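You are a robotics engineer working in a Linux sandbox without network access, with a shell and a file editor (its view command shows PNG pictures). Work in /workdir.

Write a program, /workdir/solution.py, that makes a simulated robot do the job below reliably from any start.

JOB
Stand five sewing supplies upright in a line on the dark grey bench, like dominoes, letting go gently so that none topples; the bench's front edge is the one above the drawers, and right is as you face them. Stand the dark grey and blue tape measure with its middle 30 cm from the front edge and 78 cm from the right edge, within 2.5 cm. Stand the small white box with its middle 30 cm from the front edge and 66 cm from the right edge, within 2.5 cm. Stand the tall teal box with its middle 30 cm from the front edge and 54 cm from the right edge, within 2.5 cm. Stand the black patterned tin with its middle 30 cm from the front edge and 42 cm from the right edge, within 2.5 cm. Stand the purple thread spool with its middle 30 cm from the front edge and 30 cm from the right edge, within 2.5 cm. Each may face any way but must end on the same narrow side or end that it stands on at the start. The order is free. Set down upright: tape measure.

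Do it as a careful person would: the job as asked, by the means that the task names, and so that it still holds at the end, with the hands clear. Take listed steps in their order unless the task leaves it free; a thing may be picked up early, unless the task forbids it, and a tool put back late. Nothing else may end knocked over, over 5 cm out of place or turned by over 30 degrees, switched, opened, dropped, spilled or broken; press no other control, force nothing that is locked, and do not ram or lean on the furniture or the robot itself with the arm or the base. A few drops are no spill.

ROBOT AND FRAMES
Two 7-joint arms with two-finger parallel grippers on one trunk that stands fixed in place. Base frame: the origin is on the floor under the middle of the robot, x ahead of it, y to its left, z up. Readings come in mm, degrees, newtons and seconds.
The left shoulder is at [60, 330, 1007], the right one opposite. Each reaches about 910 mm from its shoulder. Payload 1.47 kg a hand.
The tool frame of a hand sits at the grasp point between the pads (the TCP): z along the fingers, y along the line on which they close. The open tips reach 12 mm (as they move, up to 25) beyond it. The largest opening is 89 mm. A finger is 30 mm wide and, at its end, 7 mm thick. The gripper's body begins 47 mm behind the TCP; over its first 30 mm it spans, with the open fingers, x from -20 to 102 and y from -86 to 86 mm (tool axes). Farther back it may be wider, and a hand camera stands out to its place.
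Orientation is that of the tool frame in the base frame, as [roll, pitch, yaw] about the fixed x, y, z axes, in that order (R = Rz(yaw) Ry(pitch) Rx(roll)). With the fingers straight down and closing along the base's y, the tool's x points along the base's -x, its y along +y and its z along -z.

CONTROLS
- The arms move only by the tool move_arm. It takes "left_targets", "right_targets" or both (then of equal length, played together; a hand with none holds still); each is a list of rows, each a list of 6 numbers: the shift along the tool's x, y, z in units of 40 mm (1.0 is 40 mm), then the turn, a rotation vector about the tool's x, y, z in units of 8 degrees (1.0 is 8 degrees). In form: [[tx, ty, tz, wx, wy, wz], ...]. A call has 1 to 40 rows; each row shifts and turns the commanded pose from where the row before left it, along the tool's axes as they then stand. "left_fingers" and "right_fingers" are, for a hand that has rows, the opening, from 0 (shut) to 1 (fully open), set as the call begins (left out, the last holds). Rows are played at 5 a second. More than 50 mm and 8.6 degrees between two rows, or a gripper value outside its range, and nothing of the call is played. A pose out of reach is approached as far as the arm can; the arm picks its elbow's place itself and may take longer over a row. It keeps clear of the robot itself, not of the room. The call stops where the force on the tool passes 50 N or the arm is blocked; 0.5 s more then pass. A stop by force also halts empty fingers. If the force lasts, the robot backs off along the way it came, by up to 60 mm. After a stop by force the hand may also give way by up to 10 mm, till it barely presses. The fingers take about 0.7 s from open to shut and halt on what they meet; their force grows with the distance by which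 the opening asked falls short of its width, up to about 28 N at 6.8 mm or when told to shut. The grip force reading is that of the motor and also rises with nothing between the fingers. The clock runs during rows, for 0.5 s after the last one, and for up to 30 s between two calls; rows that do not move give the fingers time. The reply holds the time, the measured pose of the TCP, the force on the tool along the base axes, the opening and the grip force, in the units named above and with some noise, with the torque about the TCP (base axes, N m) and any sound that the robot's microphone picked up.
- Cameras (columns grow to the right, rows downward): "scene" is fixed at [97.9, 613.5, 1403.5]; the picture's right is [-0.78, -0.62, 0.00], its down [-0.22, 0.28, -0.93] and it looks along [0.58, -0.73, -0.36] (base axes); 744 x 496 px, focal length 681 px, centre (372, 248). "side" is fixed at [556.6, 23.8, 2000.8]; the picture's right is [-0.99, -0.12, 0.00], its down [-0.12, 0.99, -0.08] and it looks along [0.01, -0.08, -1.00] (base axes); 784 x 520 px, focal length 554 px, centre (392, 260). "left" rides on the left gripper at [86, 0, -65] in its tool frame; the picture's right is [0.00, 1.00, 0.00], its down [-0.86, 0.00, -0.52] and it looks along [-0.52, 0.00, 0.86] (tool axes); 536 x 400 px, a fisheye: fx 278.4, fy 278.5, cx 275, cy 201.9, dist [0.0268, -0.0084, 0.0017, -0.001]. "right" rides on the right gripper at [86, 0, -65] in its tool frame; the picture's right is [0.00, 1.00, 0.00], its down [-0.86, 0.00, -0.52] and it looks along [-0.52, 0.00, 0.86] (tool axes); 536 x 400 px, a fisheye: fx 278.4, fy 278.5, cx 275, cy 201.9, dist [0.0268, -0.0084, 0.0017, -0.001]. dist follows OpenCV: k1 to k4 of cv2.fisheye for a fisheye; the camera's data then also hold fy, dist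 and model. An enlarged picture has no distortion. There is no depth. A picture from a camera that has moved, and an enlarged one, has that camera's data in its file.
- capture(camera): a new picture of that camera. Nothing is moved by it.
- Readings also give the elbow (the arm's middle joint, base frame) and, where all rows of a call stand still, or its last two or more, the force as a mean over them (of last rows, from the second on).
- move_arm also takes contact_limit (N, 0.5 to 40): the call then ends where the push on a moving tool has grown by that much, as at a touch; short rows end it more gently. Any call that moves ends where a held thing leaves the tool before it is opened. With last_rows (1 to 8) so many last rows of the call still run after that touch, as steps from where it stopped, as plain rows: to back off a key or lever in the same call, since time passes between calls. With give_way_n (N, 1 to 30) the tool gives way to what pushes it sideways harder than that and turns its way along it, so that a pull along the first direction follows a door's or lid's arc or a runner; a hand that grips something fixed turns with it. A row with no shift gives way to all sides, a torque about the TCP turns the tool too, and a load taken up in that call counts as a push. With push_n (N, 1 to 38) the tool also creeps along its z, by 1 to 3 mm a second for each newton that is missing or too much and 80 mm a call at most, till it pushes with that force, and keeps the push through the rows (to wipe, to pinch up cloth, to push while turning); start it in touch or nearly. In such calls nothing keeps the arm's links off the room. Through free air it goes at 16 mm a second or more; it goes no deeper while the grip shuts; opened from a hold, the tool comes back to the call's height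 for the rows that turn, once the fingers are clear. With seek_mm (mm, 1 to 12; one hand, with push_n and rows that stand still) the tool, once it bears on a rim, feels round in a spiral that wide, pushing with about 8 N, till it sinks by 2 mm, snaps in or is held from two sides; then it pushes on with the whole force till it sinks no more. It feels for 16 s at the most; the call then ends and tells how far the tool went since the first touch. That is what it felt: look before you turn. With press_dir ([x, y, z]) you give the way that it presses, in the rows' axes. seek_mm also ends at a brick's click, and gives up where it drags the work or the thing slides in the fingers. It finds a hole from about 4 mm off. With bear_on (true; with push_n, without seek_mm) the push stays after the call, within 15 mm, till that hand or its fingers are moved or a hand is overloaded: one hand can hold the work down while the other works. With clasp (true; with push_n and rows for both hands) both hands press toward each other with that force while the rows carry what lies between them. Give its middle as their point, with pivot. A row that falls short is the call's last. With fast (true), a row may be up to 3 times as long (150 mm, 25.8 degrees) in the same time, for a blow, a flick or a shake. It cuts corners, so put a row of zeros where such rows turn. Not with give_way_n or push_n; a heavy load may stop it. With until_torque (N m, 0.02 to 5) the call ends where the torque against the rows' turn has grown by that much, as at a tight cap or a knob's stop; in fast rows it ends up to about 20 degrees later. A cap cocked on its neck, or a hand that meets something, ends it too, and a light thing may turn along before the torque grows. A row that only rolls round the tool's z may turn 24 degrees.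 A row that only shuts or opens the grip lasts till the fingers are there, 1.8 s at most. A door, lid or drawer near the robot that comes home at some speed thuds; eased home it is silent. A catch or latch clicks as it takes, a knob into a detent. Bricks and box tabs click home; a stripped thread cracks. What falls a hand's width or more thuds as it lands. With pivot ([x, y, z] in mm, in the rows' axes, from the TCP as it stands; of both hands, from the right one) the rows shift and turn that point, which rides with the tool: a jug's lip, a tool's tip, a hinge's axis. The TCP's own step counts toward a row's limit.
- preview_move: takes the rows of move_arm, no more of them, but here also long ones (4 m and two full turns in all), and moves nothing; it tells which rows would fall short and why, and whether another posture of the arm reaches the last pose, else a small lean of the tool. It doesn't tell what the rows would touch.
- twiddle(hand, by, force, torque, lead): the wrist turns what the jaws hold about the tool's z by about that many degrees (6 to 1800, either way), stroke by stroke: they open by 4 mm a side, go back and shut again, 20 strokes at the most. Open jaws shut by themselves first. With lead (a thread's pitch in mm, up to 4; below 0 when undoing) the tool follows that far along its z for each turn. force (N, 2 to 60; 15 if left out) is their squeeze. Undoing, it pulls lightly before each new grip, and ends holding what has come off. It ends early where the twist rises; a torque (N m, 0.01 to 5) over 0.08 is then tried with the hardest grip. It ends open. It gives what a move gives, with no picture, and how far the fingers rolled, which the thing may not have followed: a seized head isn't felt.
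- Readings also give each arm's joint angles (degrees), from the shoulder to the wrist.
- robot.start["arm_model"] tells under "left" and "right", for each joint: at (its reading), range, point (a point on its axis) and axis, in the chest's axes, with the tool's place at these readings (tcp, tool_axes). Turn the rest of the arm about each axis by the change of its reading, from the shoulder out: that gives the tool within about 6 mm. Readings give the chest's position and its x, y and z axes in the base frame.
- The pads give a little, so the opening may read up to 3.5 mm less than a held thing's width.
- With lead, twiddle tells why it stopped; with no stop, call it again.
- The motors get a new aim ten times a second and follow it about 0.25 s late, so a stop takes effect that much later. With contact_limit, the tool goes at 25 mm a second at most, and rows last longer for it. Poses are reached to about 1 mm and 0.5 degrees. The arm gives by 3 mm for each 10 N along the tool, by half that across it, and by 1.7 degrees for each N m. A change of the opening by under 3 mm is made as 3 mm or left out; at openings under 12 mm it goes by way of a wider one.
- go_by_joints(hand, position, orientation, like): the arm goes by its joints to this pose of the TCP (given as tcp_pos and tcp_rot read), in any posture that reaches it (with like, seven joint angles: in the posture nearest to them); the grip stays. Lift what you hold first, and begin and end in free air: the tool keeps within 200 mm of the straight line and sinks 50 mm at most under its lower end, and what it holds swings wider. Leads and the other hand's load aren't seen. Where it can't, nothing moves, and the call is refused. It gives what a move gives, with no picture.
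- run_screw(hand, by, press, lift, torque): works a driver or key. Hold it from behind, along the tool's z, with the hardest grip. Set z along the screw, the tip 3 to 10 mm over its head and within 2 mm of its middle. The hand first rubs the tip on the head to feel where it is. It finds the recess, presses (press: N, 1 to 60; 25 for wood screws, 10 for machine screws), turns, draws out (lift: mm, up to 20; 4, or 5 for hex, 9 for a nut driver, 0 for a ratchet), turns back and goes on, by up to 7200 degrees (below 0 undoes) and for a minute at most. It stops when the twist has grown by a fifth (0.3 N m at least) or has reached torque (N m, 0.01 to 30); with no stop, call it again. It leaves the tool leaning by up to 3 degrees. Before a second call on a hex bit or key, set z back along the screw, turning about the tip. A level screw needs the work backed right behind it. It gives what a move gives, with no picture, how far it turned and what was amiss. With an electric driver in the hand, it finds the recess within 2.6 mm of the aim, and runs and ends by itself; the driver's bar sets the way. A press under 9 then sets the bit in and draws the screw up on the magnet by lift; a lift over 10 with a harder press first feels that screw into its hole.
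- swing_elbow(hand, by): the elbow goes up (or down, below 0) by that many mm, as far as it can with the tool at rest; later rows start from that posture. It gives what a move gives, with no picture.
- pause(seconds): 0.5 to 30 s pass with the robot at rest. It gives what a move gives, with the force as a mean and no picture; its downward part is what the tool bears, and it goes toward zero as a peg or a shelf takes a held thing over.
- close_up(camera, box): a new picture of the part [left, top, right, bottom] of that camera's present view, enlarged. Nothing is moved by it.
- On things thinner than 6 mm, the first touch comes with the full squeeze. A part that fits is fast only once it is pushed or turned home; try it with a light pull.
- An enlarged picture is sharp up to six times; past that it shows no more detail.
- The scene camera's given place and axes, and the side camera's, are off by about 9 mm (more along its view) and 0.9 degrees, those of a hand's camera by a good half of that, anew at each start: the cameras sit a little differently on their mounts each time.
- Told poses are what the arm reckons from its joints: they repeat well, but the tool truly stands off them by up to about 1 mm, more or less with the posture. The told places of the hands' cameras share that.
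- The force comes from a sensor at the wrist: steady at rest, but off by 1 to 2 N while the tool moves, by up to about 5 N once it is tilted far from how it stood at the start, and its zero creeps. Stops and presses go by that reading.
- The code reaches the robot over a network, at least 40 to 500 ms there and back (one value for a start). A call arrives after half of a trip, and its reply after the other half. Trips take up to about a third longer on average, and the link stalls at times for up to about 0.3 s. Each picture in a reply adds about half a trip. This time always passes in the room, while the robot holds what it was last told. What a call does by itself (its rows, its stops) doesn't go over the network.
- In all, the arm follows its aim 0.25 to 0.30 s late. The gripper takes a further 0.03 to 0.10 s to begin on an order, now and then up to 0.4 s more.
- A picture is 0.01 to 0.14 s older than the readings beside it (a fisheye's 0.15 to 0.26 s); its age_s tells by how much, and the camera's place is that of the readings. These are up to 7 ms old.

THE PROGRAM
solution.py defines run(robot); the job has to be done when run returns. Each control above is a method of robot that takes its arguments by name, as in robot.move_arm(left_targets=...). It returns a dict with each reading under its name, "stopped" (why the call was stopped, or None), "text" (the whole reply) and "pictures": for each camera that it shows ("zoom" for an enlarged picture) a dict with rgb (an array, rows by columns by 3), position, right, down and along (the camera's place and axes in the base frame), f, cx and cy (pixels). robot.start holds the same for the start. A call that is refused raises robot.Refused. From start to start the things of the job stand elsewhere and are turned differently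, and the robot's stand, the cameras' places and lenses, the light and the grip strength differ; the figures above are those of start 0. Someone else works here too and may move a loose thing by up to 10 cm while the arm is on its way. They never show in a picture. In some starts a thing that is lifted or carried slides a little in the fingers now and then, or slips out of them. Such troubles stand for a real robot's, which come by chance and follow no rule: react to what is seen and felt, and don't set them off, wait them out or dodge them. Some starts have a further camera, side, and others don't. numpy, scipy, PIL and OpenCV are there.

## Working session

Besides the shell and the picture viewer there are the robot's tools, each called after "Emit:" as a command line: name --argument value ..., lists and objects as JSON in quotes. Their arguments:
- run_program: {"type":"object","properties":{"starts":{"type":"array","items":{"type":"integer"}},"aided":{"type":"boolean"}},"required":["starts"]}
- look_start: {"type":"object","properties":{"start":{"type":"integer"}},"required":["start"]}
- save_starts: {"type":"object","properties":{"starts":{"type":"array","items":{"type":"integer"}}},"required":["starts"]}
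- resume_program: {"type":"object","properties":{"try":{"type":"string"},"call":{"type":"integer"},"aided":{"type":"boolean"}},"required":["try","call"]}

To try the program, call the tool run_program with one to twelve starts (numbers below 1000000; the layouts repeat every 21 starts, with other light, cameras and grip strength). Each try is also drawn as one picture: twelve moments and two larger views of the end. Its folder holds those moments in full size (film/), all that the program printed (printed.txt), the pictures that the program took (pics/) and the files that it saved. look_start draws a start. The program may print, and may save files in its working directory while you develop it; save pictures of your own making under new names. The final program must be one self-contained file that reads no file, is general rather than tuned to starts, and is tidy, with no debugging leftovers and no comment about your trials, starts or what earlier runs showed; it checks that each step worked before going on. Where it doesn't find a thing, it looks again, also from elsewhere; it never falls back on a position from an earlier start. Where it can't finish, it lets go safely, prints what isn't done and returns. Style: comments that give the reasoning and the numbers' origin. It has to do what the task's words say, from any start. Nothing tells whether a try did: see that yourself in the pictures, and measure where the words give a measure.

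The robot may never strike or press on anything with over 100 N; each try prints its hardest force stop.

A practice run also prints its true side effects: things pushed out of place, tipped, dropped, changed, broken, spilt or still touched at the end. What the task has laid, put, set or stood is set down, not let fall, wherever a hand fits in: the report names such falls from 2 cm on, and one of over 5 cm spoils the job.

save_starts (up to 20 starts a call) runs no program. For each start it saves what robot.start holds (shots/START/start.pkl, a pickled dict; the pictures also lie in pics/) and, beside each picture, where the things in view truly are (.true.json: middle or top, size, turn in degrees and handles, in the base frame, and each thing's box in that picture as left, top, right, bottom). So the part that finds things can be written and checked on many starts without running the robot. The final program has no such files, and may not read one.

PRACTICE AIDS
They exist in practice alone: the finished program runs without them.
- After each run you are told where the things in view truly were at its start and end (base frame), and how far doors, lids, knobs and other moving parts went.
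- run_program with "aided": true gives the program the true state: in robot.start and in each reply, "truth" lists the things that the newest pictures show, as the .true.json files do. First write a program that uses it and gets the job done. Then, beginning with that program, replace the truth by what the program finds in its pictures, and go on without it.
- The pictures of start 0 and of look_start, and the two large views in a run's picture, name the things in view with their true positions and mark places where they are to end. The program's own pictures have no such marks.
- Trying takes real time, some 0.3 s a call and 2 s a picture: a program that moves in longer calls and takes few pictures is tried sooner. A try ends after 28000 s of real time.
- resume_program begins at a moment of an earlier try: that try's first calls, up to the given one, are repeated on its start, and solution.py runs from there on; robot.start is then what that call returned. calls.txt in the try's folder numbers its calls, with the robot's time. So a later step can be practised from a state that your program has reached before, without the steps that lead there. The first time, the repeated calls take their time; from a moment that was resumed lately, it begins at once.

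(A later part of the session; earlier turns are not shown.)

View /workdir/runs/018_start408/film.png

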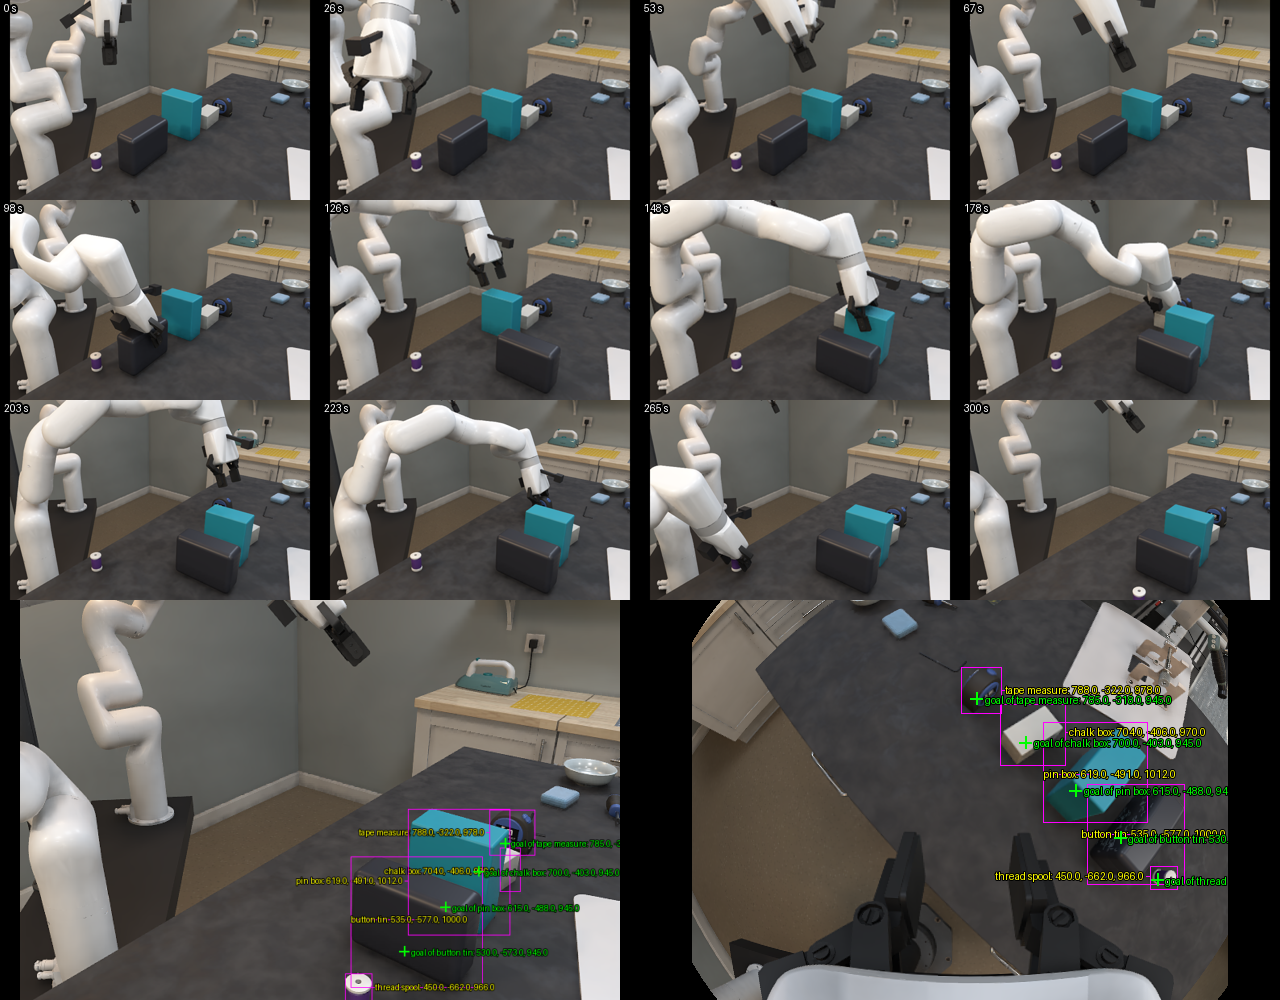

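```bash
cd /workdir && wc -l solution.py && md5sum solution.py && ls runs | tail -3 && ls runs/018 | head -20 && grep -n -i -E "open\(|pickle|truth|imwrite|\.save\(|debug|start [0-9]+|trial" solution.py | head -20
```

```text
1576 solution.py
dd6a631bf3c9190529380213f1a92583  solution.py
018_start409
018_start410
018_start411ls: cannot access 'runs/018': No such file or directory
```

Emit:
run_program --starts '[412,413,414,415,416,417,418,419,420,421,422,423]'

```text
start 412: the program ran to its end; ended at 315 s after 172 calls; force stops 0; side effects: none; picture: runs/019_start412/film.png
truly, at the start (base frame, mm): tape measure middle [710.0, 330.0, 978.0], turned 0.0 degrees; bench top top [1010.0, 190.0, 945.0], turned -90.0 degrees; chalk box middle [718.0, 236.0, 970.0], turned 0.0 degrees; pin box middle [689.0, 116.0, 1012.0], turned -90.0 degrees; button tin middle [670.0, -70.0, 1000.0], turned -90.0 degrees; thread spool middle [558.0, -378.0, 966.0], turned -33.0 degrees
truly, at the end (base frame, mm): tape measure middle [836.0, 331.0, 978.0], turned 0.0 degrees; bench top top [1010.0, 190.0, 945.0], turned -90.0 degrees; chalk box middle [836.0, 211.0, 970.0], turned 90.0 degrees; pin box middle [837.0, 91.0, 1012.0], turned -90.0 degrees; button tin middle [832.0, -28.0, 1000.0], turned -169.0 degrees; thread spool middle [834.0, -148.0, 966.0], turned -36.0 degrees
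truly, parts that move: right bench drawer slides from 0 (shut) to 340 (open) mm: 0 at the start, 0 to 0 on the way, 0 at the end; left bench drawer slides from 0 (shut) to 340 (open) mm: 0 at the start, 0 to 0 on the way, 0 at the end; knurled clamp knob turns from 0 (shut) to 1584 (open) degrees: 0 at the start, 0 to 0 on the way, 0 at the end; clamp bracket slides from -2 (shut) to 0 (open) mm: 0 at the start, 0 to 0 on the way, 0 at the end; clamp washer slides from 0 (shut) to 6 (open) mm: 0 at the start, 0 to 0 on the way, 0 at the end
All five stand in line; off by (mm): teal box 1, white box 1, thread spool 1, tape measure 2, black tin 4

start 413: the program ran to its end; ended at 307 s after 165 calls; force stops 0; side effects: none; picture: runs/019_start413/film.png
truly, at the start (base frame, mm): tape measure middle [610.0, 230.0, 978.0], turned 0.0 degrees; bench top top [910.0, 90.0, 945.0], turned -90.0 degrees; chalk box middle [610.0, 110.0, 970.0], turned 0.0 degrees; pin box middle [593.0, -7.0, 1012.0], turned -90.0 degrees; button tin middle [570.0, -170.0, 1000.0], turned -90.0 degrees; thread spool middle [752.0, -349.0, 966.0], turned -123.0 degrees; right bench drawer middle [625.0, -194.0, 847.0], slid to 0.0 (shut 0.0, open 340.0)
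truly, at the end (base frame, mm): tape measure middle [738.0, 234.0, 978.0], turned 0.0 degrees; bench top top [910.0, 90.0, 945.0], turned -90.0 degrees; chalk box middle [737.0, 114.0, 970.0], turned 90.0 degrees; pin box middle [736.0, -8.0, 1012.0], turned -90.0 degrees; button tin middle [736.0, -128.0, 1000.0], turned -180.0 degrees; thread spool middle [736.0, -248.0, 966.0], turned -118.0 degrees; hex key middle [750.0, 350.0, 947.0], turned -80.0 degrees
truly, parts that move: right bench drawer slides from 0 (shut) to 340 (open) mm: 0 at the start, 0 to 0 on the way, 0 at the end; knurled clamp knob turns from 0 (shut) to 1584 (open) degrees: 0 at the start, 0 to 0 on the way, 0 at the end; clamp bracket slides from -2 (shut) to 0 (open) mm: 0 at the start, 0 to 0 on the way, 0 at the end; left bench drawer slides from 0 (shut) to 340 (open) mm: 0 at the start, 0 to 0 on the way, 0 at the end; clamp washer slides from 0 (shut) to 6 (open) mm: 0 at the start, 0 to 0 on the way, 0 at the end
All five stand in line; off by (mm): teal box 1, white box 0, thread spool 1, tape measure 0, black tin 5

start 414: the program ran to its end; ended at 313 s after 166 calls; force stops 0; side effects: none; picture: runs/019_start414/film.png
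truly, at the start (base frame, mm): tape measure middle [660.0, 330.0, 978.0], turned 0.0 degrees; bench top top [960.0, 190.0, 945.0], turned -90.0 degrees; chalk box middle [671.0, 178.0, 970.0], turned 0.0 degrees; pin box middle [651.0, 71.0, 1012.0], turned -90.0 degrees; button tin middle [620.0, -70.0, 1000.0], turned -90.0 degrees; thread spool middle [777.0, -313.0, 966.0], turned 43.0 degrees
truly, at the end (base frame, mm): tape measure middle [787.0, 328.0, 978.0], turned 0.0 degrees; bench top top [960.0, 190.0, 945.0], turned -90.0 degrees; chalk box middle [787.0, 208.0, 970.0], turned 90.0 degrees; pin box middle [786.0, 88.0, 1012.0], turned -90.0 degrees; button tin middle [787.0, -31.0, 1000.0], turned 180.0 degrees; thread spool middle [785.0, -152.0, 966.0], turned 43.0 degrees
truly, parts that move: right bench drawer slides from 0 (shut) to 340 (open) mm: 0 at the start, 0 to 0 on the way, 0 at the end; knurled clamp knob turns from 0 (shut) to 1584 (open) degrees: 0 at the start, 0 to 0 on the way, 0 at the end; clamp bracket slides from -2 (shut) to 0 (open) mm: 0 at the start, 0 to 0 on the way, 0 at the end; clamp washer slides from 0 (shut) to 6 (open) mm: 0 at the start, 0 to 0 on the way, 0 at the end
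All five stand in line; off by (mm): teal box 1, white box 1, thread spool 2, tape measure 1, black tin 1

start 415: the program ran to its end; ended at 286 s after 175 calls; force stops 0; side effects: none; picture: runs/019_start415/film.png
truly, at the start (base frame, mm): tape measure middle [664.0, -269.0, 978.0], turned -45.0 degrees; bench top top [778.0, -580.0, 945.0], turned -135.0 degrees; chalk box middle [601.0, -312.0, 970.0], turned -45.0 degrees; pin box middle [477.0, -379.0, 1012.0], turned -135.0 degrees; button tin middle [354.0, -523.0, 1000.0], turned -135.0 degrees; thread spool middle [197.0, -560.0, 966.0], turned -161.0 degrees; right bench drawer middle [375.0, -579.0, 847.0], slid to 0.0 (shut 0.0, open 340.0)
truly, at the end (base frame, mm): tape measure middle [754.0, -356.0, 978.0], turned -45.0 degrees; bench top top [778.0, -580.0, 945.0], turned -135.0 degrees; chalk box middle [669.0, -441.0, 970.0], turned -135.0 degrees; pin box middle [583.0, -526.0, 1012.0], turned -135.0 degrees; button tin middle [500.0, -612.0, 1000.0], turned 135.0 degrees; thread spool middle [414.0, -696.0, 966.0], turned 127.0 degrees
truly, parts that move: right bench drawer slides from 0 (shut) to 340 (open) mm: 0 at the start, 0 to 0 on the way, 0 at the end; knurled clamp knob turns from 0 (shut) to 1584 (open) degrees: 0 at the start, 0 to 0 on the way, 0 at the end; clamp bracket slides from -2 (shut) to 0 (open) mm: 0 at the start, 0 to 0 on the way, 0 at the end; left bench drawer slides from 0 (shut) to 340 (open) mm: 0 at the start, 0 to 0 on the way, 0 at the end; clamp washer slides from 0 (shut) to 6 (open) mm: 0 at the start, 0 to 0 on the way, 0 at the end
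All five stand in line; off by (mm): teal box 1, white box 1, thread spool 2, tape measure 1, black tin 3

start 416: the program ran to its end; ended at 350 s after 167 calls; force stops 0; side effects: none; picture: runs/019_start416/film.png
truly, at the start (base frame, mm): tape measure middle [660.0, 330.0, 978.0], turned 0.0 degrees; bench top top [960.0, 190.0, 945.0], turned -90.0 degrees; chalk box middle [629.0, 209.0, 970.0], turned 0.0 degrees; pin box middle [607.0, 49.0, 1012.0], turned -90.0 degrees; button tin middle [620.0, -70.0, 1000.0], turned -90.0 degrees; thread spool middle [544.0, -48.0, 966.0], turned -171.0 degrees
truly, at the end (base frame, mm): tape measure middle [788.0, 329.0, 978.0], turned 0.0 degrees; bench top top [960.0, 190.0, 945.0], turned -90.0 degrees; chalk box middle [784.0, 210.0, 970.0], turned 90.0 degrees; pin box middle [785.0, 89.0, 1012.0], turned -90.0 degrees; button tin middle [784.0, -29.0, 1000.0], turned -179.0 degrees; thread spool middle [785.0, -152.0, 966.0], turned -170.0 degrees
truly, parts that move: right bench drawer slides from 0 (shut) to 340 (open) mm: 0 at the start, 0 to 0 on the way, 0 at the end; knurled clamp knob turns from 0 (shut) to 1584 (open) degrees: 0 at the start, 0 to 0 on the way, 0 at the end; left bench drawer slides from 0 (shut) to 340 (open) mm: 0 at the start, 0 to 0 on the way, 0 at the end; clamp bracket slides from -2 (shut) to 0 (open) mm: 0 at the start, 0 to 0 on the way, 0 at the end; clamp washer slides from 0 (shut) to 6 (open) mm: 0 at the start, 0 to 0 on the way, 0 at the end
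All five stand in line; off by (mm): teal box 1, white box 1, thread spool 2, tape measure 4, black tin 1

start 417: the program ran to its end; ended at 304 s after 166 calls; force stops 0; side effects: none; picture: runs/019_start417/film.png
truly, at the start (base frame, mm): tape measure middle [660.0, 280.0, 978.0], turned 0.0 degrees; bench top top [960.0, 140.0, 945.0], turned -90.0 degrees; chalk box middle [664.0, 134.0, 970.0], turned 0.0 degrees; pin box middle [645.0, 34.0, 1012.0], turned -90.0 degrees; button tin middle [620.0, -120.0, 1000.0], turned -90.0 degrees; thread spool middle [704.0, -406.0, 966.0], turned 114.0 degrees
truly, at the end (base frame, mm): tape measure middle [785.0, 279.0, 978.0], turned 0.0 degrees; bench top top [960.0, 140.0, 945.0], turned -90.0 degrees; chalk box middle [786.0, 159.0, 970.0], turned 90.0 degrees; pin box middle [785.0, 39.0, 1012.0], turned -90.0 degrees; button tin middle [786.0, -80.0, 1000.0], turned -180.0 degrees; thread spool middle [785.0, -200.0, 966.0], turned 110.0 degrees
truly, parts that move: right bench drawer slides from 0 (shut) to 340 (open) mm: 0 at the start, 0 to 0 on the way, 0 at the end; knurled clamp knob turns from 0 (shut) to 1584 (open) degrees: 0 at the start, 0 to 0 on the way, 0 at the end; left bench drawer slides from 0 (shut) to 340 (open) mm: 0 at the start, 0 to 0 on the way, 0 at the end; clamp bracket slides from -2 (shut) to 0 (open) mm: 0 at the start, 0 to 0 on the way, 0 at the end
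All five stand in line; off by (mm): teal box 1, white box 2, thread spool 1, tape measure 1, black tin 1

start 418: the program ran to its end; ended at 322 s after 195 calls; force stops 0; side effects: none; picture: runs/019_start418/film.png
truly, at the start (base frame, mm): tape measure middle [610.0, 280.0, 978.0], turned 0.0 degrees; bench top top [910.0, 140.0, 945.0], turned -90.0 degrees; chalk box middle [607.0, 135.0, 970.0], turned 0.0 degrees; pin box middle [570.0, 20.0, 1012.0], turned -90.0 degrees; button tin middle [570.0, -120.0, 1000.0], turned -90.0 degrees; thread spool middle [460.0, -313.0, 966.0], turned 48.0 degrees
truly, at the end (base frame, mm): tape measure middle [738.0, 281.0, 978.0], turned -1.0 degrees; bench top top [910.0, 140.0, 945.0], turned -90.0 degrees; chalk box middle [737.0, 161.0, 970.0], turned 89.0 degrees; pin box middle [736.0, 40.0, 1012.0], turned -90.0 degrees; button tin middle [734.0, -80.0, 1000.0], turned 180.0 degrees; thread spool middle [737.0, -199.0, 966.0], turned -3.0 degrees; hex key middle [750.0, 400.0, 947.0], turned -80.0 degrees
truly, parts that move: right bench drawer slides from 0 (shut) to 340 (open) mm: 0 at the start, 0 to 0 on the way, 0 at the end; knurled clamp knob turns from 0 (shut) to 1584 (open) degrees: 0 at the start, 0 to 0 on the way, 0 at the end; clamp bracket slides from -2 (shut) to 0 (open) mm: 0 at the start, 0 to 0 on the way, 0 at the end; left bench drawer slides from 0 (shut) to 340 (open) mm: 0 at the start, 0 to 0 on the way, 0 at the end; clamp washer slides from 0 (shut) to 6 (open) mm: 0 at the start, 0 to 0 on the way, 0 at the end
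All five stand in line; off by (mm): teal box 3, white box 2, thread spool 0, tape measure 2, black tin 4

start 419: the program ran to its end; ended at 254 s after 165 calls; force stops 0; side effects: none; picture: runs/019_start419/film.png
truly, at the start (base frame, mm): tape measure middle [610.0, 230.0, 978.0], turned 0.0 degrees; bench top top [910.0, 90.0, 945.0], turned -90.0 degrees; chalk box middle [629.0, 96.0, 970.0], turned 0.0 degrees; pin box middle [605.0, -50.0, 1012.0], turned -90.0 degrees; button tin middle [570.0, -170.0, 1000.0], turned -90.0 degrees; thread spool middle [714.0, -397.0, 966.0], turned 100.0 degrees
truly, at the end (base frame, mm): tape measure middle [737.0, 229.0, 978.0], turned 0.0 degrees; bench top top [910.0, 90.0, 945.0], turned -90.0 degrees; chalk box middle [736.0, 110.0, 970.0], turned 90.0 degrees; pin box middle [736.0, -10.0, 1012.0], turned -90.0 degrees; button tin middle [736.0, -130.0, 1000.0], turned -180.0 degrees; thread spool middle [735.0, -251.0, 966.0], turned 106.0 degrees; hex key middle [750.0, 350.0, 947.0], turned -80.0 degrees
truly, parts that move: right bench drawer slides from 0 (shut) to 340 (open) mm: 0 at the start, 0 to 0 on the way, 0 at the end; knurled clamp knob turns from 0 (shut) to 1584 (open) degrees: 0 at the start, 0 to 0 on the way, 0 at the end; clamp bracket slides from -2 (shut) to 0 (open) mm: 0 at the start, 0 to 0 on the way, 0 at the end; left bench drawer slides from 0 (shut) to 340 (open) mm: 0 at the start, 0 to 0 on the way, 0 at the end; clamp washer slides from 0 (shut) to 6 (open) mm: 0 at the start, 0 to 0 on the way, 0 at the end
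All five stand in line; off by (mm): teal box 1, white box 0, thread spool 2, tape measure 2, black tin 1

start 420: the program ran to its end; ended at 265 s after 165 calls; force stops 0; side effects: none; picture: runs/019_start420/film.png
truly, at the start (base frame, mm): tape measure middle [660.0, 230.0, 978.0], turned 0.0 degrees; bench top top [960.0, 90.0, 945.0], turned -90.0 degrees; chalk box middle [667.0, 84.0, 970.0], turned 0.0 degrees; pin box middle [620.0, -30.0, 1012.0], turned -90.0 degrees; button tin middle [620.0, -170.0, 1000.0], turned -90.0 degrees; thread spool middle [792.0, -400.0, 966.0], turned -108.0 degrees
truly, at the end (base frame, mm): tape measure middle [785.0, 229.0, 978.0], turned 0.0 degrees; bench top top [960.0, 90.0, 945.0], turned -90.0 degrees; chalk box middle [785.0, 109.0, 970.0], turned 90.0 degrees; pin box middle [786.0, -10.0, 1012.0], turned -90.0 degrees; button tin middle [786.0, -131.0, 1000.0], turned 180.0 degrees; thread spool middle [786.0, -251.0, 966.0], turned -114.0 degrees
truly, parts that move: right bench drawer slides from 0 (shut) to 340 (open) mm: 0 at the start, 0 to 0 on the way, 0 at the end; knurled clamp knob turns from 0 (shut) to 1584 (open) degrees: 0 at the start, 0 to 0 on the way, 0 at the end; left bench drawer slides from 0 (shut) to 340 (open) mm: 0 at the start, 0 to 0 on the way, 0 at the end; clamp bracket slides from -2 (shut) to 0 (open) mm: 0 at the start, 0 to 0 on the way, 0 at the end; clamp washer slides from 0 (shut) to 6 (open) mm: 0 at the start, 0 to 0 on the way, 0 at the end
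All five stand in line; off by (mm): teal box 1, white box 1, thread spool 2, tape measure 1, black tin 2

start 421: the program ran to its end; ended at 372 s after 197 calls; force stops 0; side effects: none; picture: runs/019_start421/film.png
truly, at the start (base frame, mm): tape measure middle [710.0, 280.0, 978.0], turned 0.0 degrees; bench top top [1010.0, 140.0, 945.0], turned -90.0 degrees; chalk box middle [727.0, 154.0, 970.0], turned 0.0 degrees; pin box middle [690.0, 46.0, 1012.0], turned -90.0 degrees; button tin middle [670.0, -120.0, 1000.0], turned -90.0 degrees; thread spool middle [828.0, -397.0, 966.0], turned -94.0 degrees
truly, at the end (base frame, mm): tape measure middle [837.0, 280.0, 978.0], turned 0.0 degrees; bench top top [1010.0, 140.0, 945.0], turned -90.0 degrees; chalk box middle [835.0, 158.0, 970.0], turned 89.0 degrees; pin box middle [834.0, 39.0, 1012.0], turned -90.0 degrees; button tin middle [836.0, -79.0, 1000.0], turned -180.0 degrees; thread spool middle [837.0, -201.0, 966.0], turned -92.0 degrees
truly, parts that move: right bench drawer slides from 0 (shut) to 340 (open) mm: 0 at the start, 0 to 0 on the way, 0 at the end; left bench drawer slides from 0 (shut) to 340 (open) mm: 0 at the start, 0 to 0 on the way, 0 at the end; knurled clamp knob turns from 0 (shut) to 1584 (open) degrees: 0 at the start, 0 to 0 on the way, 0 at the end; clamp bracket slides from -2 (shut) to 0 (open) mm: 0 at the start, 0 to 0 on the way, 0 at the end
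All five stand in line; off by (mm): teal box 1, white box 2, thread spool 3, tape measure 1, black tin 1

start 422: the program ran to its end; ended at 255 s after 165 calls; force stops 0; side effects: none; picture: runs/019_start422/film.png
truly, at the start (base frame, mm): tape measure middle [710.0, 230.0, 978.0], turned 0.0 degrees; bench top top [1010.0, 90.0, 945.0], turned -90.0 degrees; chalk box middle [689.0, 126.0, 970.0], turned 0.0 degrees; pin box middle [658.0, -18.0, 1012.0], turned -90.0 degrees; button tin middle [670.0, -170.0, 1000.0], turned -90.0 degrees; thread spool middle [796.0, -408.0, 966.0], turned -36.0 degrees
truly, at the end (base frame, mm): tape measure middle [836.0, 228.0, 978.0], turned 0.0 degrees; bench top top [1010.0, 90.0, 945.0], turned -90.0 degrees; chalk box middle [837.0, 108.0, 970.0], turned 90.0 degrees; pin box middle [835.0, -10.0, 1012.0], turned -90.0 degrees; button tin middle [838.0, -131.0, 1000.0], turned 180.0 degrees; thread spool middle [836.0, -252.0, 966.0], turned -40.0 degrees
truly, parts that move: right bench drawer slides from 0 (shut) to 340 (open) mm: 0 at the start, 0 to 0 on the way, 0 at the end; left bench drawer slides from 0 (shut) to 340 (open) mm: 0 at the start, 0 to 0 on the way, 0 at the end; knurled clamp knob turns from 0 (shut) to 1584 (open) degrees: 0 at the start, 0 to 0 on the way, 0 at the end; clamp bracket slides from -2 (shut) to 0 (open) mm: 0 at the start, 0 to 0 on the way, 0 at the end
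All five stand in line; off by (mm): teal box 2, white box 3, thread spool 3, tape measure 1, black tin 3

start 423: the program ran to its end; ended at 330 s after 166 calls; force stops 0; side effects: none; picture: runs/019_start423/film.png
truly, at the start (base frame, mm): tape measure middle [610.0, 280.0, 978.0], turned 0.0 degrees; bench top top [910.0, 140.0, 945.0], turned -90.0 degrees; chalk box middle [625.0, 132.0, 970.0], turned 0.0 degrees; pin box middle [583.0, 26.0, 1012.0], turned -90.0 degrees; button tin middle [570.0, -120.0, 1000.0], turned -90.0 degrees; thread spool middle [810.0, -234.0, 966.0], turned 151.0 degrees; right bench drawer middle [625.0, -144.0, 847.0], slid to 0.0 (shut 0.0, open 340.0)
truly, at the end (base frame, mm): tape measure middle [737.0, 280.0, 978.0], turned 1.0 degrees; bench top top [910.0, 140.0, 945.0], turned -90.0 degrees; chalk box middle [735.0, 161.0, 970.0], turned 90.0 degrees; pin box middle [737.0, 41.0, 1012.0], turned -90.0 degrees; button tin middle [736.0, -81.0, 1000.0], turned 180.0 degrees; thread spool middle [735.0, -201.0, 966.0], turned 152.0 degrees; hex key middle [750.0, 400.0, 947.0], turned -80.0 degrees
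truly, parts that move: right bench drawer slides from 0 (shut) to 340 (open) mm: 0 at the start, 0 to 0 on the way, 0 at the end; knurled clamp knob turns from 0 (shut) to 1584 (open) degrees: 0 at the start, 0 to 0 on the way, 0 at the end; clamp bracket slides from -2 (shut) to 0 (open) mm: 0 at the start, 0 to 0 on the way, 0 at the end; left bench drawer slides from 0 (shut) to 340 (open) mm: 0 at the start, 0 to 0 on the way, 0 at the end; clamp washer slides from 0 (shut) to 6 (open) mm: 0 at the start, 0 to 0 on the way, 0 at the end; single stitch key slides from 0 (shut) to 2 (open) mm: -0 at the start, -0 to -0 on the way, -0 at the end
All five stand in line; off by (mm): teal box 2, white box 1, thread spool 2, tape measure 1, black tin 2
```

```bash
cd /workdir && ls runs/019_start418 && for s in 018_start400 018_start401 018_start402 018_start403 018_start404 018_start405 018_start406 018_start407 018_start408 018_start409 018_start410 018_start411 019_start412 019_start413 019_start414 019_start415 019_start416 019_start417 019_start418 019_start419 019_start420 019_start421 019_start422 019_start423; do echo "$s calls=$(wc -l < runs/$s/calls.txt) :: $(cat runs/$s/printed.txt | tr '\n' '|' | cut -c1-220)"; done; echo; head -50 runs/019_start418/calls.txt | cut -c1-200
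```

```text
calls.txt
film
film.png
pics
printed.txt
solution.py
018_start400 calls=172 :: All five stand in line; off by (mm): teal box 1, white box 1, thread spool 2, tape measure 0, black tin 2|
018_start401 calls=165 :: All five stand in line; off by (mm): teal box 2, white box 1, thread spool 2, tape measure 1, black tin 2|
018_start402 calls=168 :: All five stand in line; off by (mm): teal box 6, white box 1, thread spool 1, tape measure 1, black tin 0|
018_start403 calls=168 :: All five stand in line; off by (mm): teal box 6, white box 1, thread spool 1, tape measure 2, black tin 1|
018_start404 calls=167 :: All five stand in line; off by (mm): teal box 1, white box 1, thread spool 2, tape measure 2, black tin 2|
018_start405 calls=178 :: All five stand in line; off by (mm): teal box 2, white box 2, thread spool 1, tape measure 1, black tin 4|
018_start406 calls=171 :: All five stand in line; off by (mm): teal box 0, white box 1, thread spool 1, tape measure 1, black tin 1|
018_start407 calls=177 :: All five stand in line; off by (mm): teal box 1, white box 1, thread spool 1, tape measure 0, black tin 2|
018_start408 calls=165 :: All five stand in line; off by (mm): teal box 1, white box 0, thread spool 2, tape measure 1, black tin 1|
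018_start409 calls=175 :: All five stand in line; off by (mm): teal box 1, white box 1, thread spool 1, tape measure 1, black tin 1|
018_start410 calls=173 :: All five stand in line; off by (mm): teal box 1, white box 1, thread spool 2, tape measure 1, black tin 1|
018_start411 calls=166 :: All five stand in line; off by (mm): teal box 1, white box 2, thread spool 1, tape measure 2, black tin 2|
019_start412 calls=172 :: All five stand in line; off by (mm): teal box 1, white box 1, thread spool 1, tape measure 2, black tin 4|
019_start413 calls=165 :: All five stand in line; off by (mm): teal box 1, white box 0, thread spool 1, tape measure 0, black tin 5|
019_start414 calls=166 :: All five stand in line; off by (mm): teal box 1, white box 1, thread spool 2, tape measure 1, black tin 1|
019_start415 calls=175 :: All five stand in line; off by (mm): teal box 1, white box 1, thread spool 2, tape measure 1, black tin 3|
019_start416 calls=167 :: All five stand in line; off by (mm): teal box 1, white box 1, thread spool 2, tape measure 4, black tin 1|
019_start417 calls=166 :: All five stand in line; off by (mm): teal box 1, white box 2, thread spool 1, tape measure 1, black tin 1|
019_start418 calls=195 :: All five stand in line; off by (mm): teal box 3, white box 2, thread spool 0, tape measure 2, black tin 4|
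019_start419 calls=165 :: All five stand in line; off by (mm): teal box 1, white box 0, thread spool 2, tape measure 2, black tin 1|
019_start420 calls=165 :: All five stand in line; off by (mm): teal box 1, white box 1, thread spool 2, tape measure 1, black tin 2|
019_start421 calls=197 :: All five stand in line; off by (mm): teal box 1, white box 2, thread spool 3, tape measure 1, black tin 1|
019_start422 calls=165 :: All five stand in line; off by (mm): teal box 2, white box 3, thread spool 3, tape measure 1, black tin 3|
019_start423 calls=166 :: All five stand in line; off by (mm): teal box 2, white box 1, thread spool 2, tape measure 1, black tin 2|

1 5.9 s move_arm
2 6.9 s move_arm
3 7.0 s capture
4 13.0 s move_arm
5 13.9 s move_arm
6 14.0 s capture
7 17.6 s move_arm
8 20.1 s move_arm
9 20.3 s preview_move
10 22.8 s move_arm
11 23.7 s move_arm
12 23.9 s capture
13 24.1 s preview_move
14 28.6 s move_arm
15 29.5 s move_arm
16 29.7 s capture
17 29.9 s preview_move
18 33.2 s move_arm
19 34.1 s move_arm
20 34.3 s capture
21 39.1 s move_arm
22 39.3 s preview_move
23 44.0 s move_arm
24 44.9 s move_arm
25 45.0 s capture
26 45.3 s preview_move
27 48.4 s move_arm
28 49.3 s move_arm
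29 49.5 s capture
30 49.8 s preview_move
31 54.1 s move_arm
32 55.0 s move_arm
33 55.1 s capture
34 58.4 s move_arm
35 58.5 s capture
36 58.9 s capture
37 75.3 s preview_move
38 78.4 s move_arm
39 79.3 s move_arm
40 79.5 s capture
41 79.7 s capture
42 80.0 s capture
43 85.4 s move_arm
44 86.3 s move_arm
45 86.5 s capture
46 90.7 s move_arm
47 91.6 s move_arm
48 91.8 s capture
49 92.0 s capture
50 92.3 s capture
```

View /workdir/runs/019_start418/film.png

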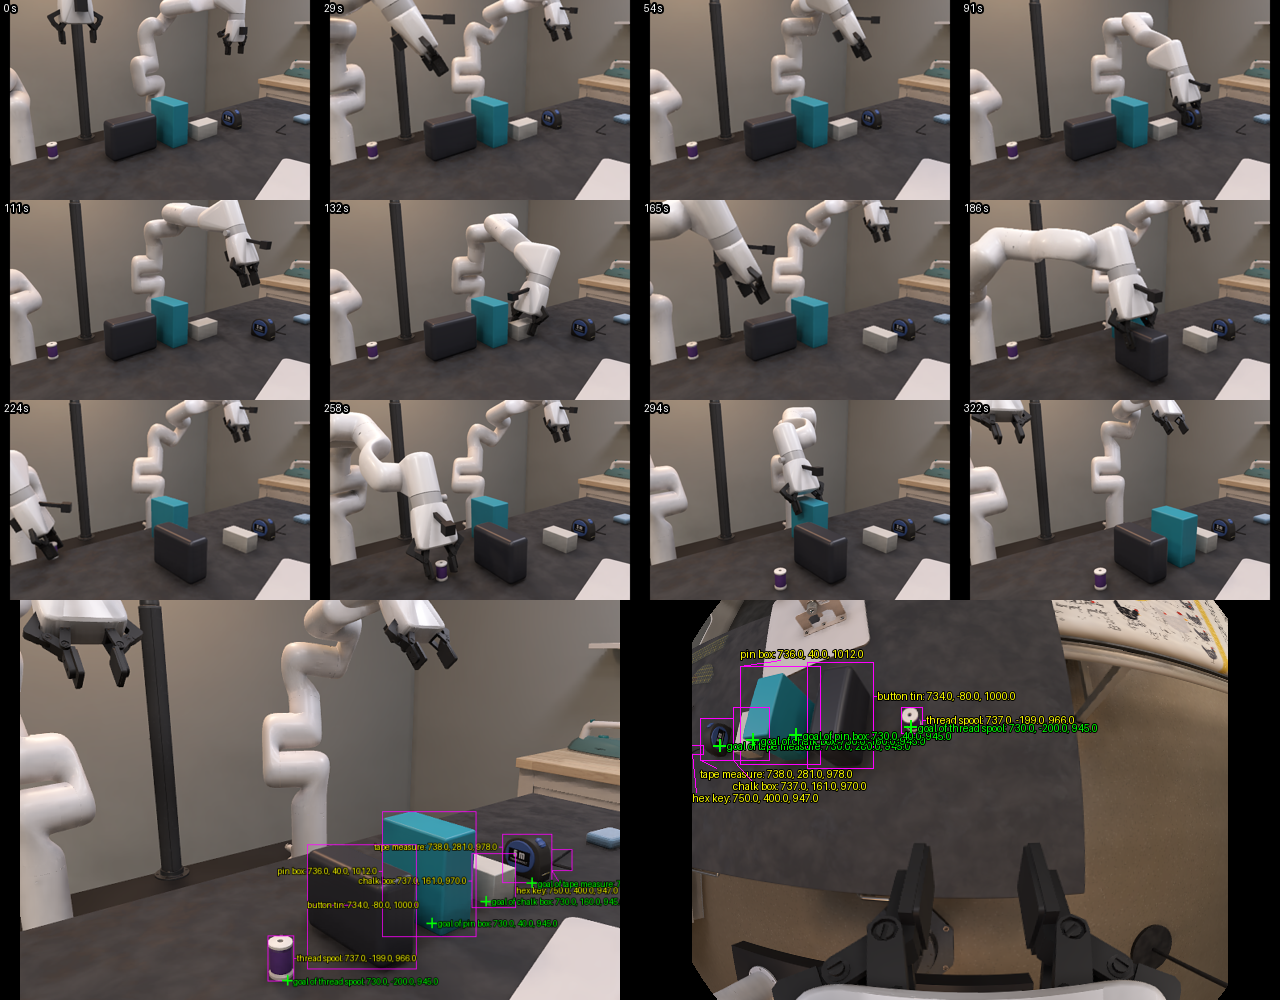

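View /workdir/runs/019_start421/film.png

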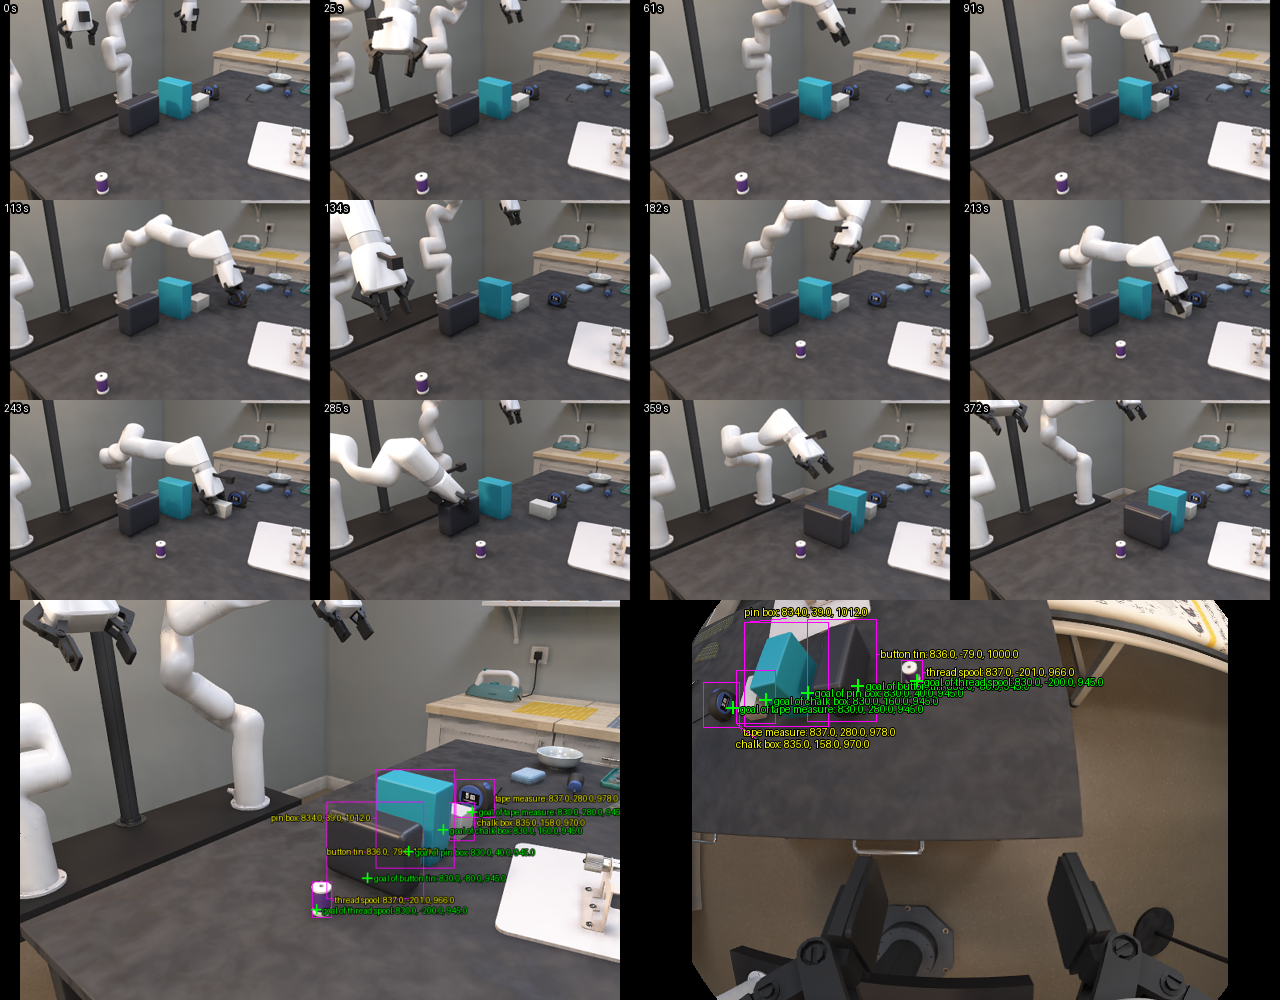

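```bash
cd /workdir && ls runs/019_start418/pics | grep png | tr '\n' ' '; echo; awk '$2>=195 && $2<=280' runs/019_start418/calls.txt | tr '\n' ';'; echo; echo; ls runs/019_start421/pics | grep png | tr '\n' ' '; echo; awk '$2>=180 && $2<=262' runs/019_start421/calls.txt | tr '\n' ';'; echo; cat runs/019_start418/pics/$(ls runs/019_start418/pics | grep json | tail -1)
```

```text
000_left.png 000_right.png 000_scene.png 000_side.png 004_left.png 008_right.png 015_right.png 020_right.png 025_right.png 032_left.png 036_left.png 041_left.png 043_scene.png 044_side.png 049_left.png 050_scene.png 051_side.png 055_left.png 059_left.png 060_scene.png 061_side.png 071_left.png 072_scene.png 073_side.png 078_left.png 079_scene.png 080_side.png 084_left.png 087_left.png 088_scene.png 089_side.png 099_left.png 100_scene.png 101_side.png 107_right.png 108_scene.png 109_side.png 112_right.png 116_right.png 117_scene.png 118_side.png 128_right.png 129_scene.png 130_side.png 140_right.png 141_scene.png 142_side.png 145_right.png 149_right.png 150_scene.png 151_side.png 158_right.png 159_scene.png 160_side.png 164_right.png 165_scene.png 166_side.png 169_right.png 172_right.png 173_scene.png 174_side.png 183_right.png 184_scene.png 185_side.png 190_left.png 191_scene.png 192_side.png 195_left.png 198_left.png 199_scene.png 200_side.png 210_left.png 211_scene.png 212_side.png 215_left.png 218_right.png 219_scene.png 220_side.png 
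107 195.1 s move_arm;108 195.3 s capture;109 195.6 s capture;110 195.9 s capture;111 201.2 s move_arm;112 202.2 s move_arm;113 206.1 s go_by_joints;114 207.0 s move_arm;115 208.0 s move_arm;116 209.1 s preview_move;117 211.4 s move_arm;118 212.3 s move_arm;119 212.5 s capture;120 212.8 s capture;121 213.0 s capture;122 218.8 s move_arm;123 219.7 s move_arm;124 219.9 s capture;125 223.1 s move_arm;126 224.0 s move_arm;127 224.1 s capture;128 224.4 s capture;129 224.6 s capture;130 226.9 s move_arm;131 228.2 s move_arm;132 236.5 s move_arm;133 239.8 s move_arm;134 240.8 s move_arm;135 240.9 s capture;136 241.2 s capture;137 241.4 s capture;138 242.9 s preview_move;139 244.4 s move_arm;140 245.4 s move_arm;141 245.5 s capture;142 245.8 s capture;143 246.1 s capture;144 251.8 s move_arm;145 252.7 s move_arm;146 252.8 s capture;147 256.2 s move_arm;148 257.1 s move_arm;149 257.3 s capture;150 257.5 s capture;151 257.8 s capture;152 259.6 s move_arm;153 260.9 s move_arm;154 263.7 s move_arm;155 267.4 s move_arm;156 268.9 s move_arm;157 272.6 s move_arm;158 273.5 s move_arm;159 273.7 s capture;160 273.9 s capture;161 274.2 s capture;162 278.6 s move_arm;163 278.7 s preview_move;

000_left.png 000_right.png 000_scene.png 000_side.png 004_left.png 008_right.png 016_right.png 021_right.png 026_right.png 033_left.png 038_left.png 043_left.png 045_scene.png 046_side.png 051_left.png 052_scene.png 053_side.png 057_left.png 061_left.png 062_scene.png 063_side.png 074_left.png 075_scene.png 076_side.png 082_right.png 083_scene.png 084_side.png 088_right.png 091_right.png 092_scene.png 093_side.png 103_right.png 104_scene.png 105_side.png 111_left.png 112_scene.png 113_side.png 117_left.png 120_left.png 121_scene.png 122_side.png 132_left.png 133_scene.png 134_side.png 138_left.png 139_scene.png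 140_side.png 143_left.png 147_left.png 148_scene.png 149_side.png 158_left.png 159_scene.png 160_side.png 165_right.png 166_scene.png 167_side.png 170_right.png 173_right.png 174_scene.png 175_side.png 184_right.png 185_scene.png 186_side.png 196_left.png 197_scene.png 198_side.png 201_left.png 204_left.png 205_scene.png 206_side.png 215_left.png 216_scene.png 217_side.png 220_left.png 223_right.png 224_scene.png 225_side.png 
88 182.2 s move_arm;89 183.3 s move_arm;90 183.6 s capture;91 184.1 s capture;92 184.6 s capture;93 192.3 s move_arm;94 194.2 s move_arm;95 194.5 s capture;96 198.8 s move_arm;97 199.9 s move_arm;98 200.2 s capture;99 200.7 s capture;100 201.3 s capture;101 204.7 s move_arm;102 206.2 s move_arm;103 212.8 s move_arm;104 214.5 s move_arm;105 216.2 s move_arm;106 217.9 s move_arm;107 221.6 s move_arm;108 222.7 s move_arm;109 223.0 s capture;110 223.5 s capture;111 224.0 s capture;112 226.0 s preview_move;113 227.1 s move_arm;114 228.2 s move_arm;115 228.5 s capture;116 229.1 s capture;117 229.6 s capture;118 236.0 s move_arm;119 237.1 s move_arm;120 237.4 s capture;121 241.3 s move_arm;122 242.4 s move_arm;123 242.7 s capture;124 243.2 s capture;125 243.7 s capture;126 246.6 s move_arm;127 248.0 s move_arm;128 249.7 s move_arm;129 253.2 s move_arm;130 255.0 s move_arm;131 259.1 s move_arm;132 260.1 s move_arm;133 260.5 s capture;134 261.0 s capture;135 261.5 s capture;
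{"position": [366.1, 103.3, 2060.1], "right": [-0.4336, -0.9011, 0.0], "down": [-0.8811, 0.4239, -0.2098], "along": [0.1891, -0.091, -0.9777], "f": 675.6, "cx": 392.0, "cy": 260.0, "age_s": 0.016}
```

```bash
cd /workdir && python3 - <<'E'
from PIL import Image, ImageDraw
def sheet(run, names, out):
    W,H=420,300
    S=Image.new('RGB',(W*3,H*((len(names)+2)//3)))
    for i,n in enumerate(names):
        im=Image.open(f'runs/{run}/pics/{n}.png').convert('RGB').resize((W,H))
        ImageDraw.Draw(im).text((4,4),n,fill=(255,255,0))
        S.paste(im,((i%3)*W,(i//3)*H))
    S.save(out)
sheet('019_start418',['149_right','158_right','164_right','169_right','172_right','183_right','151_side','160_side','185_side'],'/tmp/chk418.png')
sheet('019_start421',['120_left','132_left','138_left','143_left','147_left','158_left','122_side','134_side','160_side'],'/tmp/chk421.png')
E
grep -n -E "^def |^class |    def " solution.py | sed -n 1,140p | tr '\n' ';' | cut -c1-5000
```

```text
42:def wrap(angle, period=360.0):;47:def unit(vectors):;51:def bearing(vector):;55:def yaw_axes(yaw):;60:def grid(*values):;66:class Bench:;73:    def point(self, u, v, height=0.0):;77:    def local(self, points):;80:    def goal(self, name):;85:class Thing:;94:    def foot(self):;98:    def size(self):;102:    def centre(self):;105:    def distance(self, points):;113:    def offset(self, other):;138:def tool_axes(poses):;147:def wrist_place(hand, tcp, fingers):;154:def stretch(hand, poses):;160:def elbow_place(hand, wrist):;171:def hand_balls(opening):;198:def arm_balls(hand, poses, opening):;207:def interpolate(way, step, turn):;218:def measured_axes(readings, hand):;222:def robot_balls(readings):;238:def ramp(values, zero, one):;243:def sample(image, pixels):;253:class View:;260:    def __init__(self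, camera, picture, readings, mounts, bench_points=None):;267:    def balance(self, bench_points):;299:    def eye(self):;302:    def project(self, points, mount=None):;318:    def draw_robot(self, readings):;344:    def sees(self, points, things=()):;354:def across(direction):;361:def crosses(eye, rays, thing):;371:def outline(corners, eye, count):;388:def rounded_box(name, radius):;396:def circles(*layers):;434:def placed(model, local):;439:def model_edges(model, view):;460:class Edges:;471:def find_edges(model, view, others, reach):;510:def fit(models, views, reaches, obstacles=(), free_level=False, free_mounts=(), hold=False):;559:def support(model, views, others):;578:def map_points(bench, area, height, cell=CELL):;584:def peaks(scores, count, radius):;594:def colour_guesses(name, views, bench, area):;620:def tin_guesses(views, bench, area, others):;649:def search(name, views, bench, others, area, last=None):;665:def best_views(thing, views, others, count=4):;673:def overlaps(thing, others):;679:def find_teal_box(views):;695:def find_bench(views, box):;710:    def step(strips):;751:class Errand:;760:class Visit:;770:class Move:;781:def untwisted(hand, point, heading):;787:def reach_cost(hand, poses):;797:def within_reach(hand, pose):;804:def gap_cost(gap):;808:def least_gap(centres, radii, things):;813:def grips(name, lean):;840:def best_visit(hand, thing, lean, grip, others, slacks):;871:def way_out(hand, pose, thing):;879:def sole(name, shift, height, poses):;889:def plan_carry(move, grip, bench, others):;898:    def way_cost(way, limit):;936:def rough_moves(errand, bench, things, skew):;971:def to_places(names, bench):;976:def to_aside(names, bench, things):;996:def plan_move(errands, bench, things, skew, is_possible):;1029:class Trouble(Exception):;1033:def rows_between(poses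, start_axes=None):;1043:def eased(poses, step, turn):;1055:class Arms:;1058:    def __init__(self, robot):;1065:    def read(self, hand, what):;1068:    def adopt_reading(self, hand):;1080:    def play(self, hand, poses, opening=None, **limits):;1097:    def follow(self, hand, way, step, turn=7.5, opening=None, **limits):;1101:    def glide(self, hand, way, step, turn):;1105:    def set_fingers(self, hand, opening):;1109:    def settle(self, hand):;1118:    def can_follow(self, hand, way):;1131:    def airway(self, hand, goal):;1142:    def travel(self, hand, goal, opening=None):;1146:    def is_wound(self, hand):;1150:    def retire(self, hand, goal):;1185:def from_hands(views):;1189:class Knowledge:;1192:    def __init__(self, robot):;1201:    def view(self, camera, reply, readings):;1204:    def others(self, name):;1208:    def take_grey(self, bench, area, views):;1214:    def sketch_bench(self, views):;1223:    def measure_all(self, views):;1242:    def align_fixed_cameras(self, views):;1261:    def shares(self, views):;1266:    def is_clear(self, view):;1270:    def search_lost(self, views, radius=None):;1286:    def check(self, views, focus=None, tolerance=ROUGH_TOLERANCE):;1316:    def has_moved(self, before, views):;1325:    def misses(self):;1355:class Job:;1356:    def __init__(self, robot):;1365:    def look(self, *cameras):;1369:    def look_by(self, hand, with_fixed=False):;1373:    def park(self, hand):;1378:    def overview(self, heading=0):;1385:    def tour(self, stations):;1401:    def survey(self):;1417:    def find_lost(self):;1432:    def prepare(self, move):;1441:    def choose(self, names):;1460:    def pick(self, move):;1493:    def holds(self, hand, name):;1497:    def release(self, hand, opening):;1505:    def withdraw(self, hand, way):;1509:    def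 lower(self, hand, level):;1525:    def put(self, move):;1545:    def do(self):;1566:def run(robot):;
```

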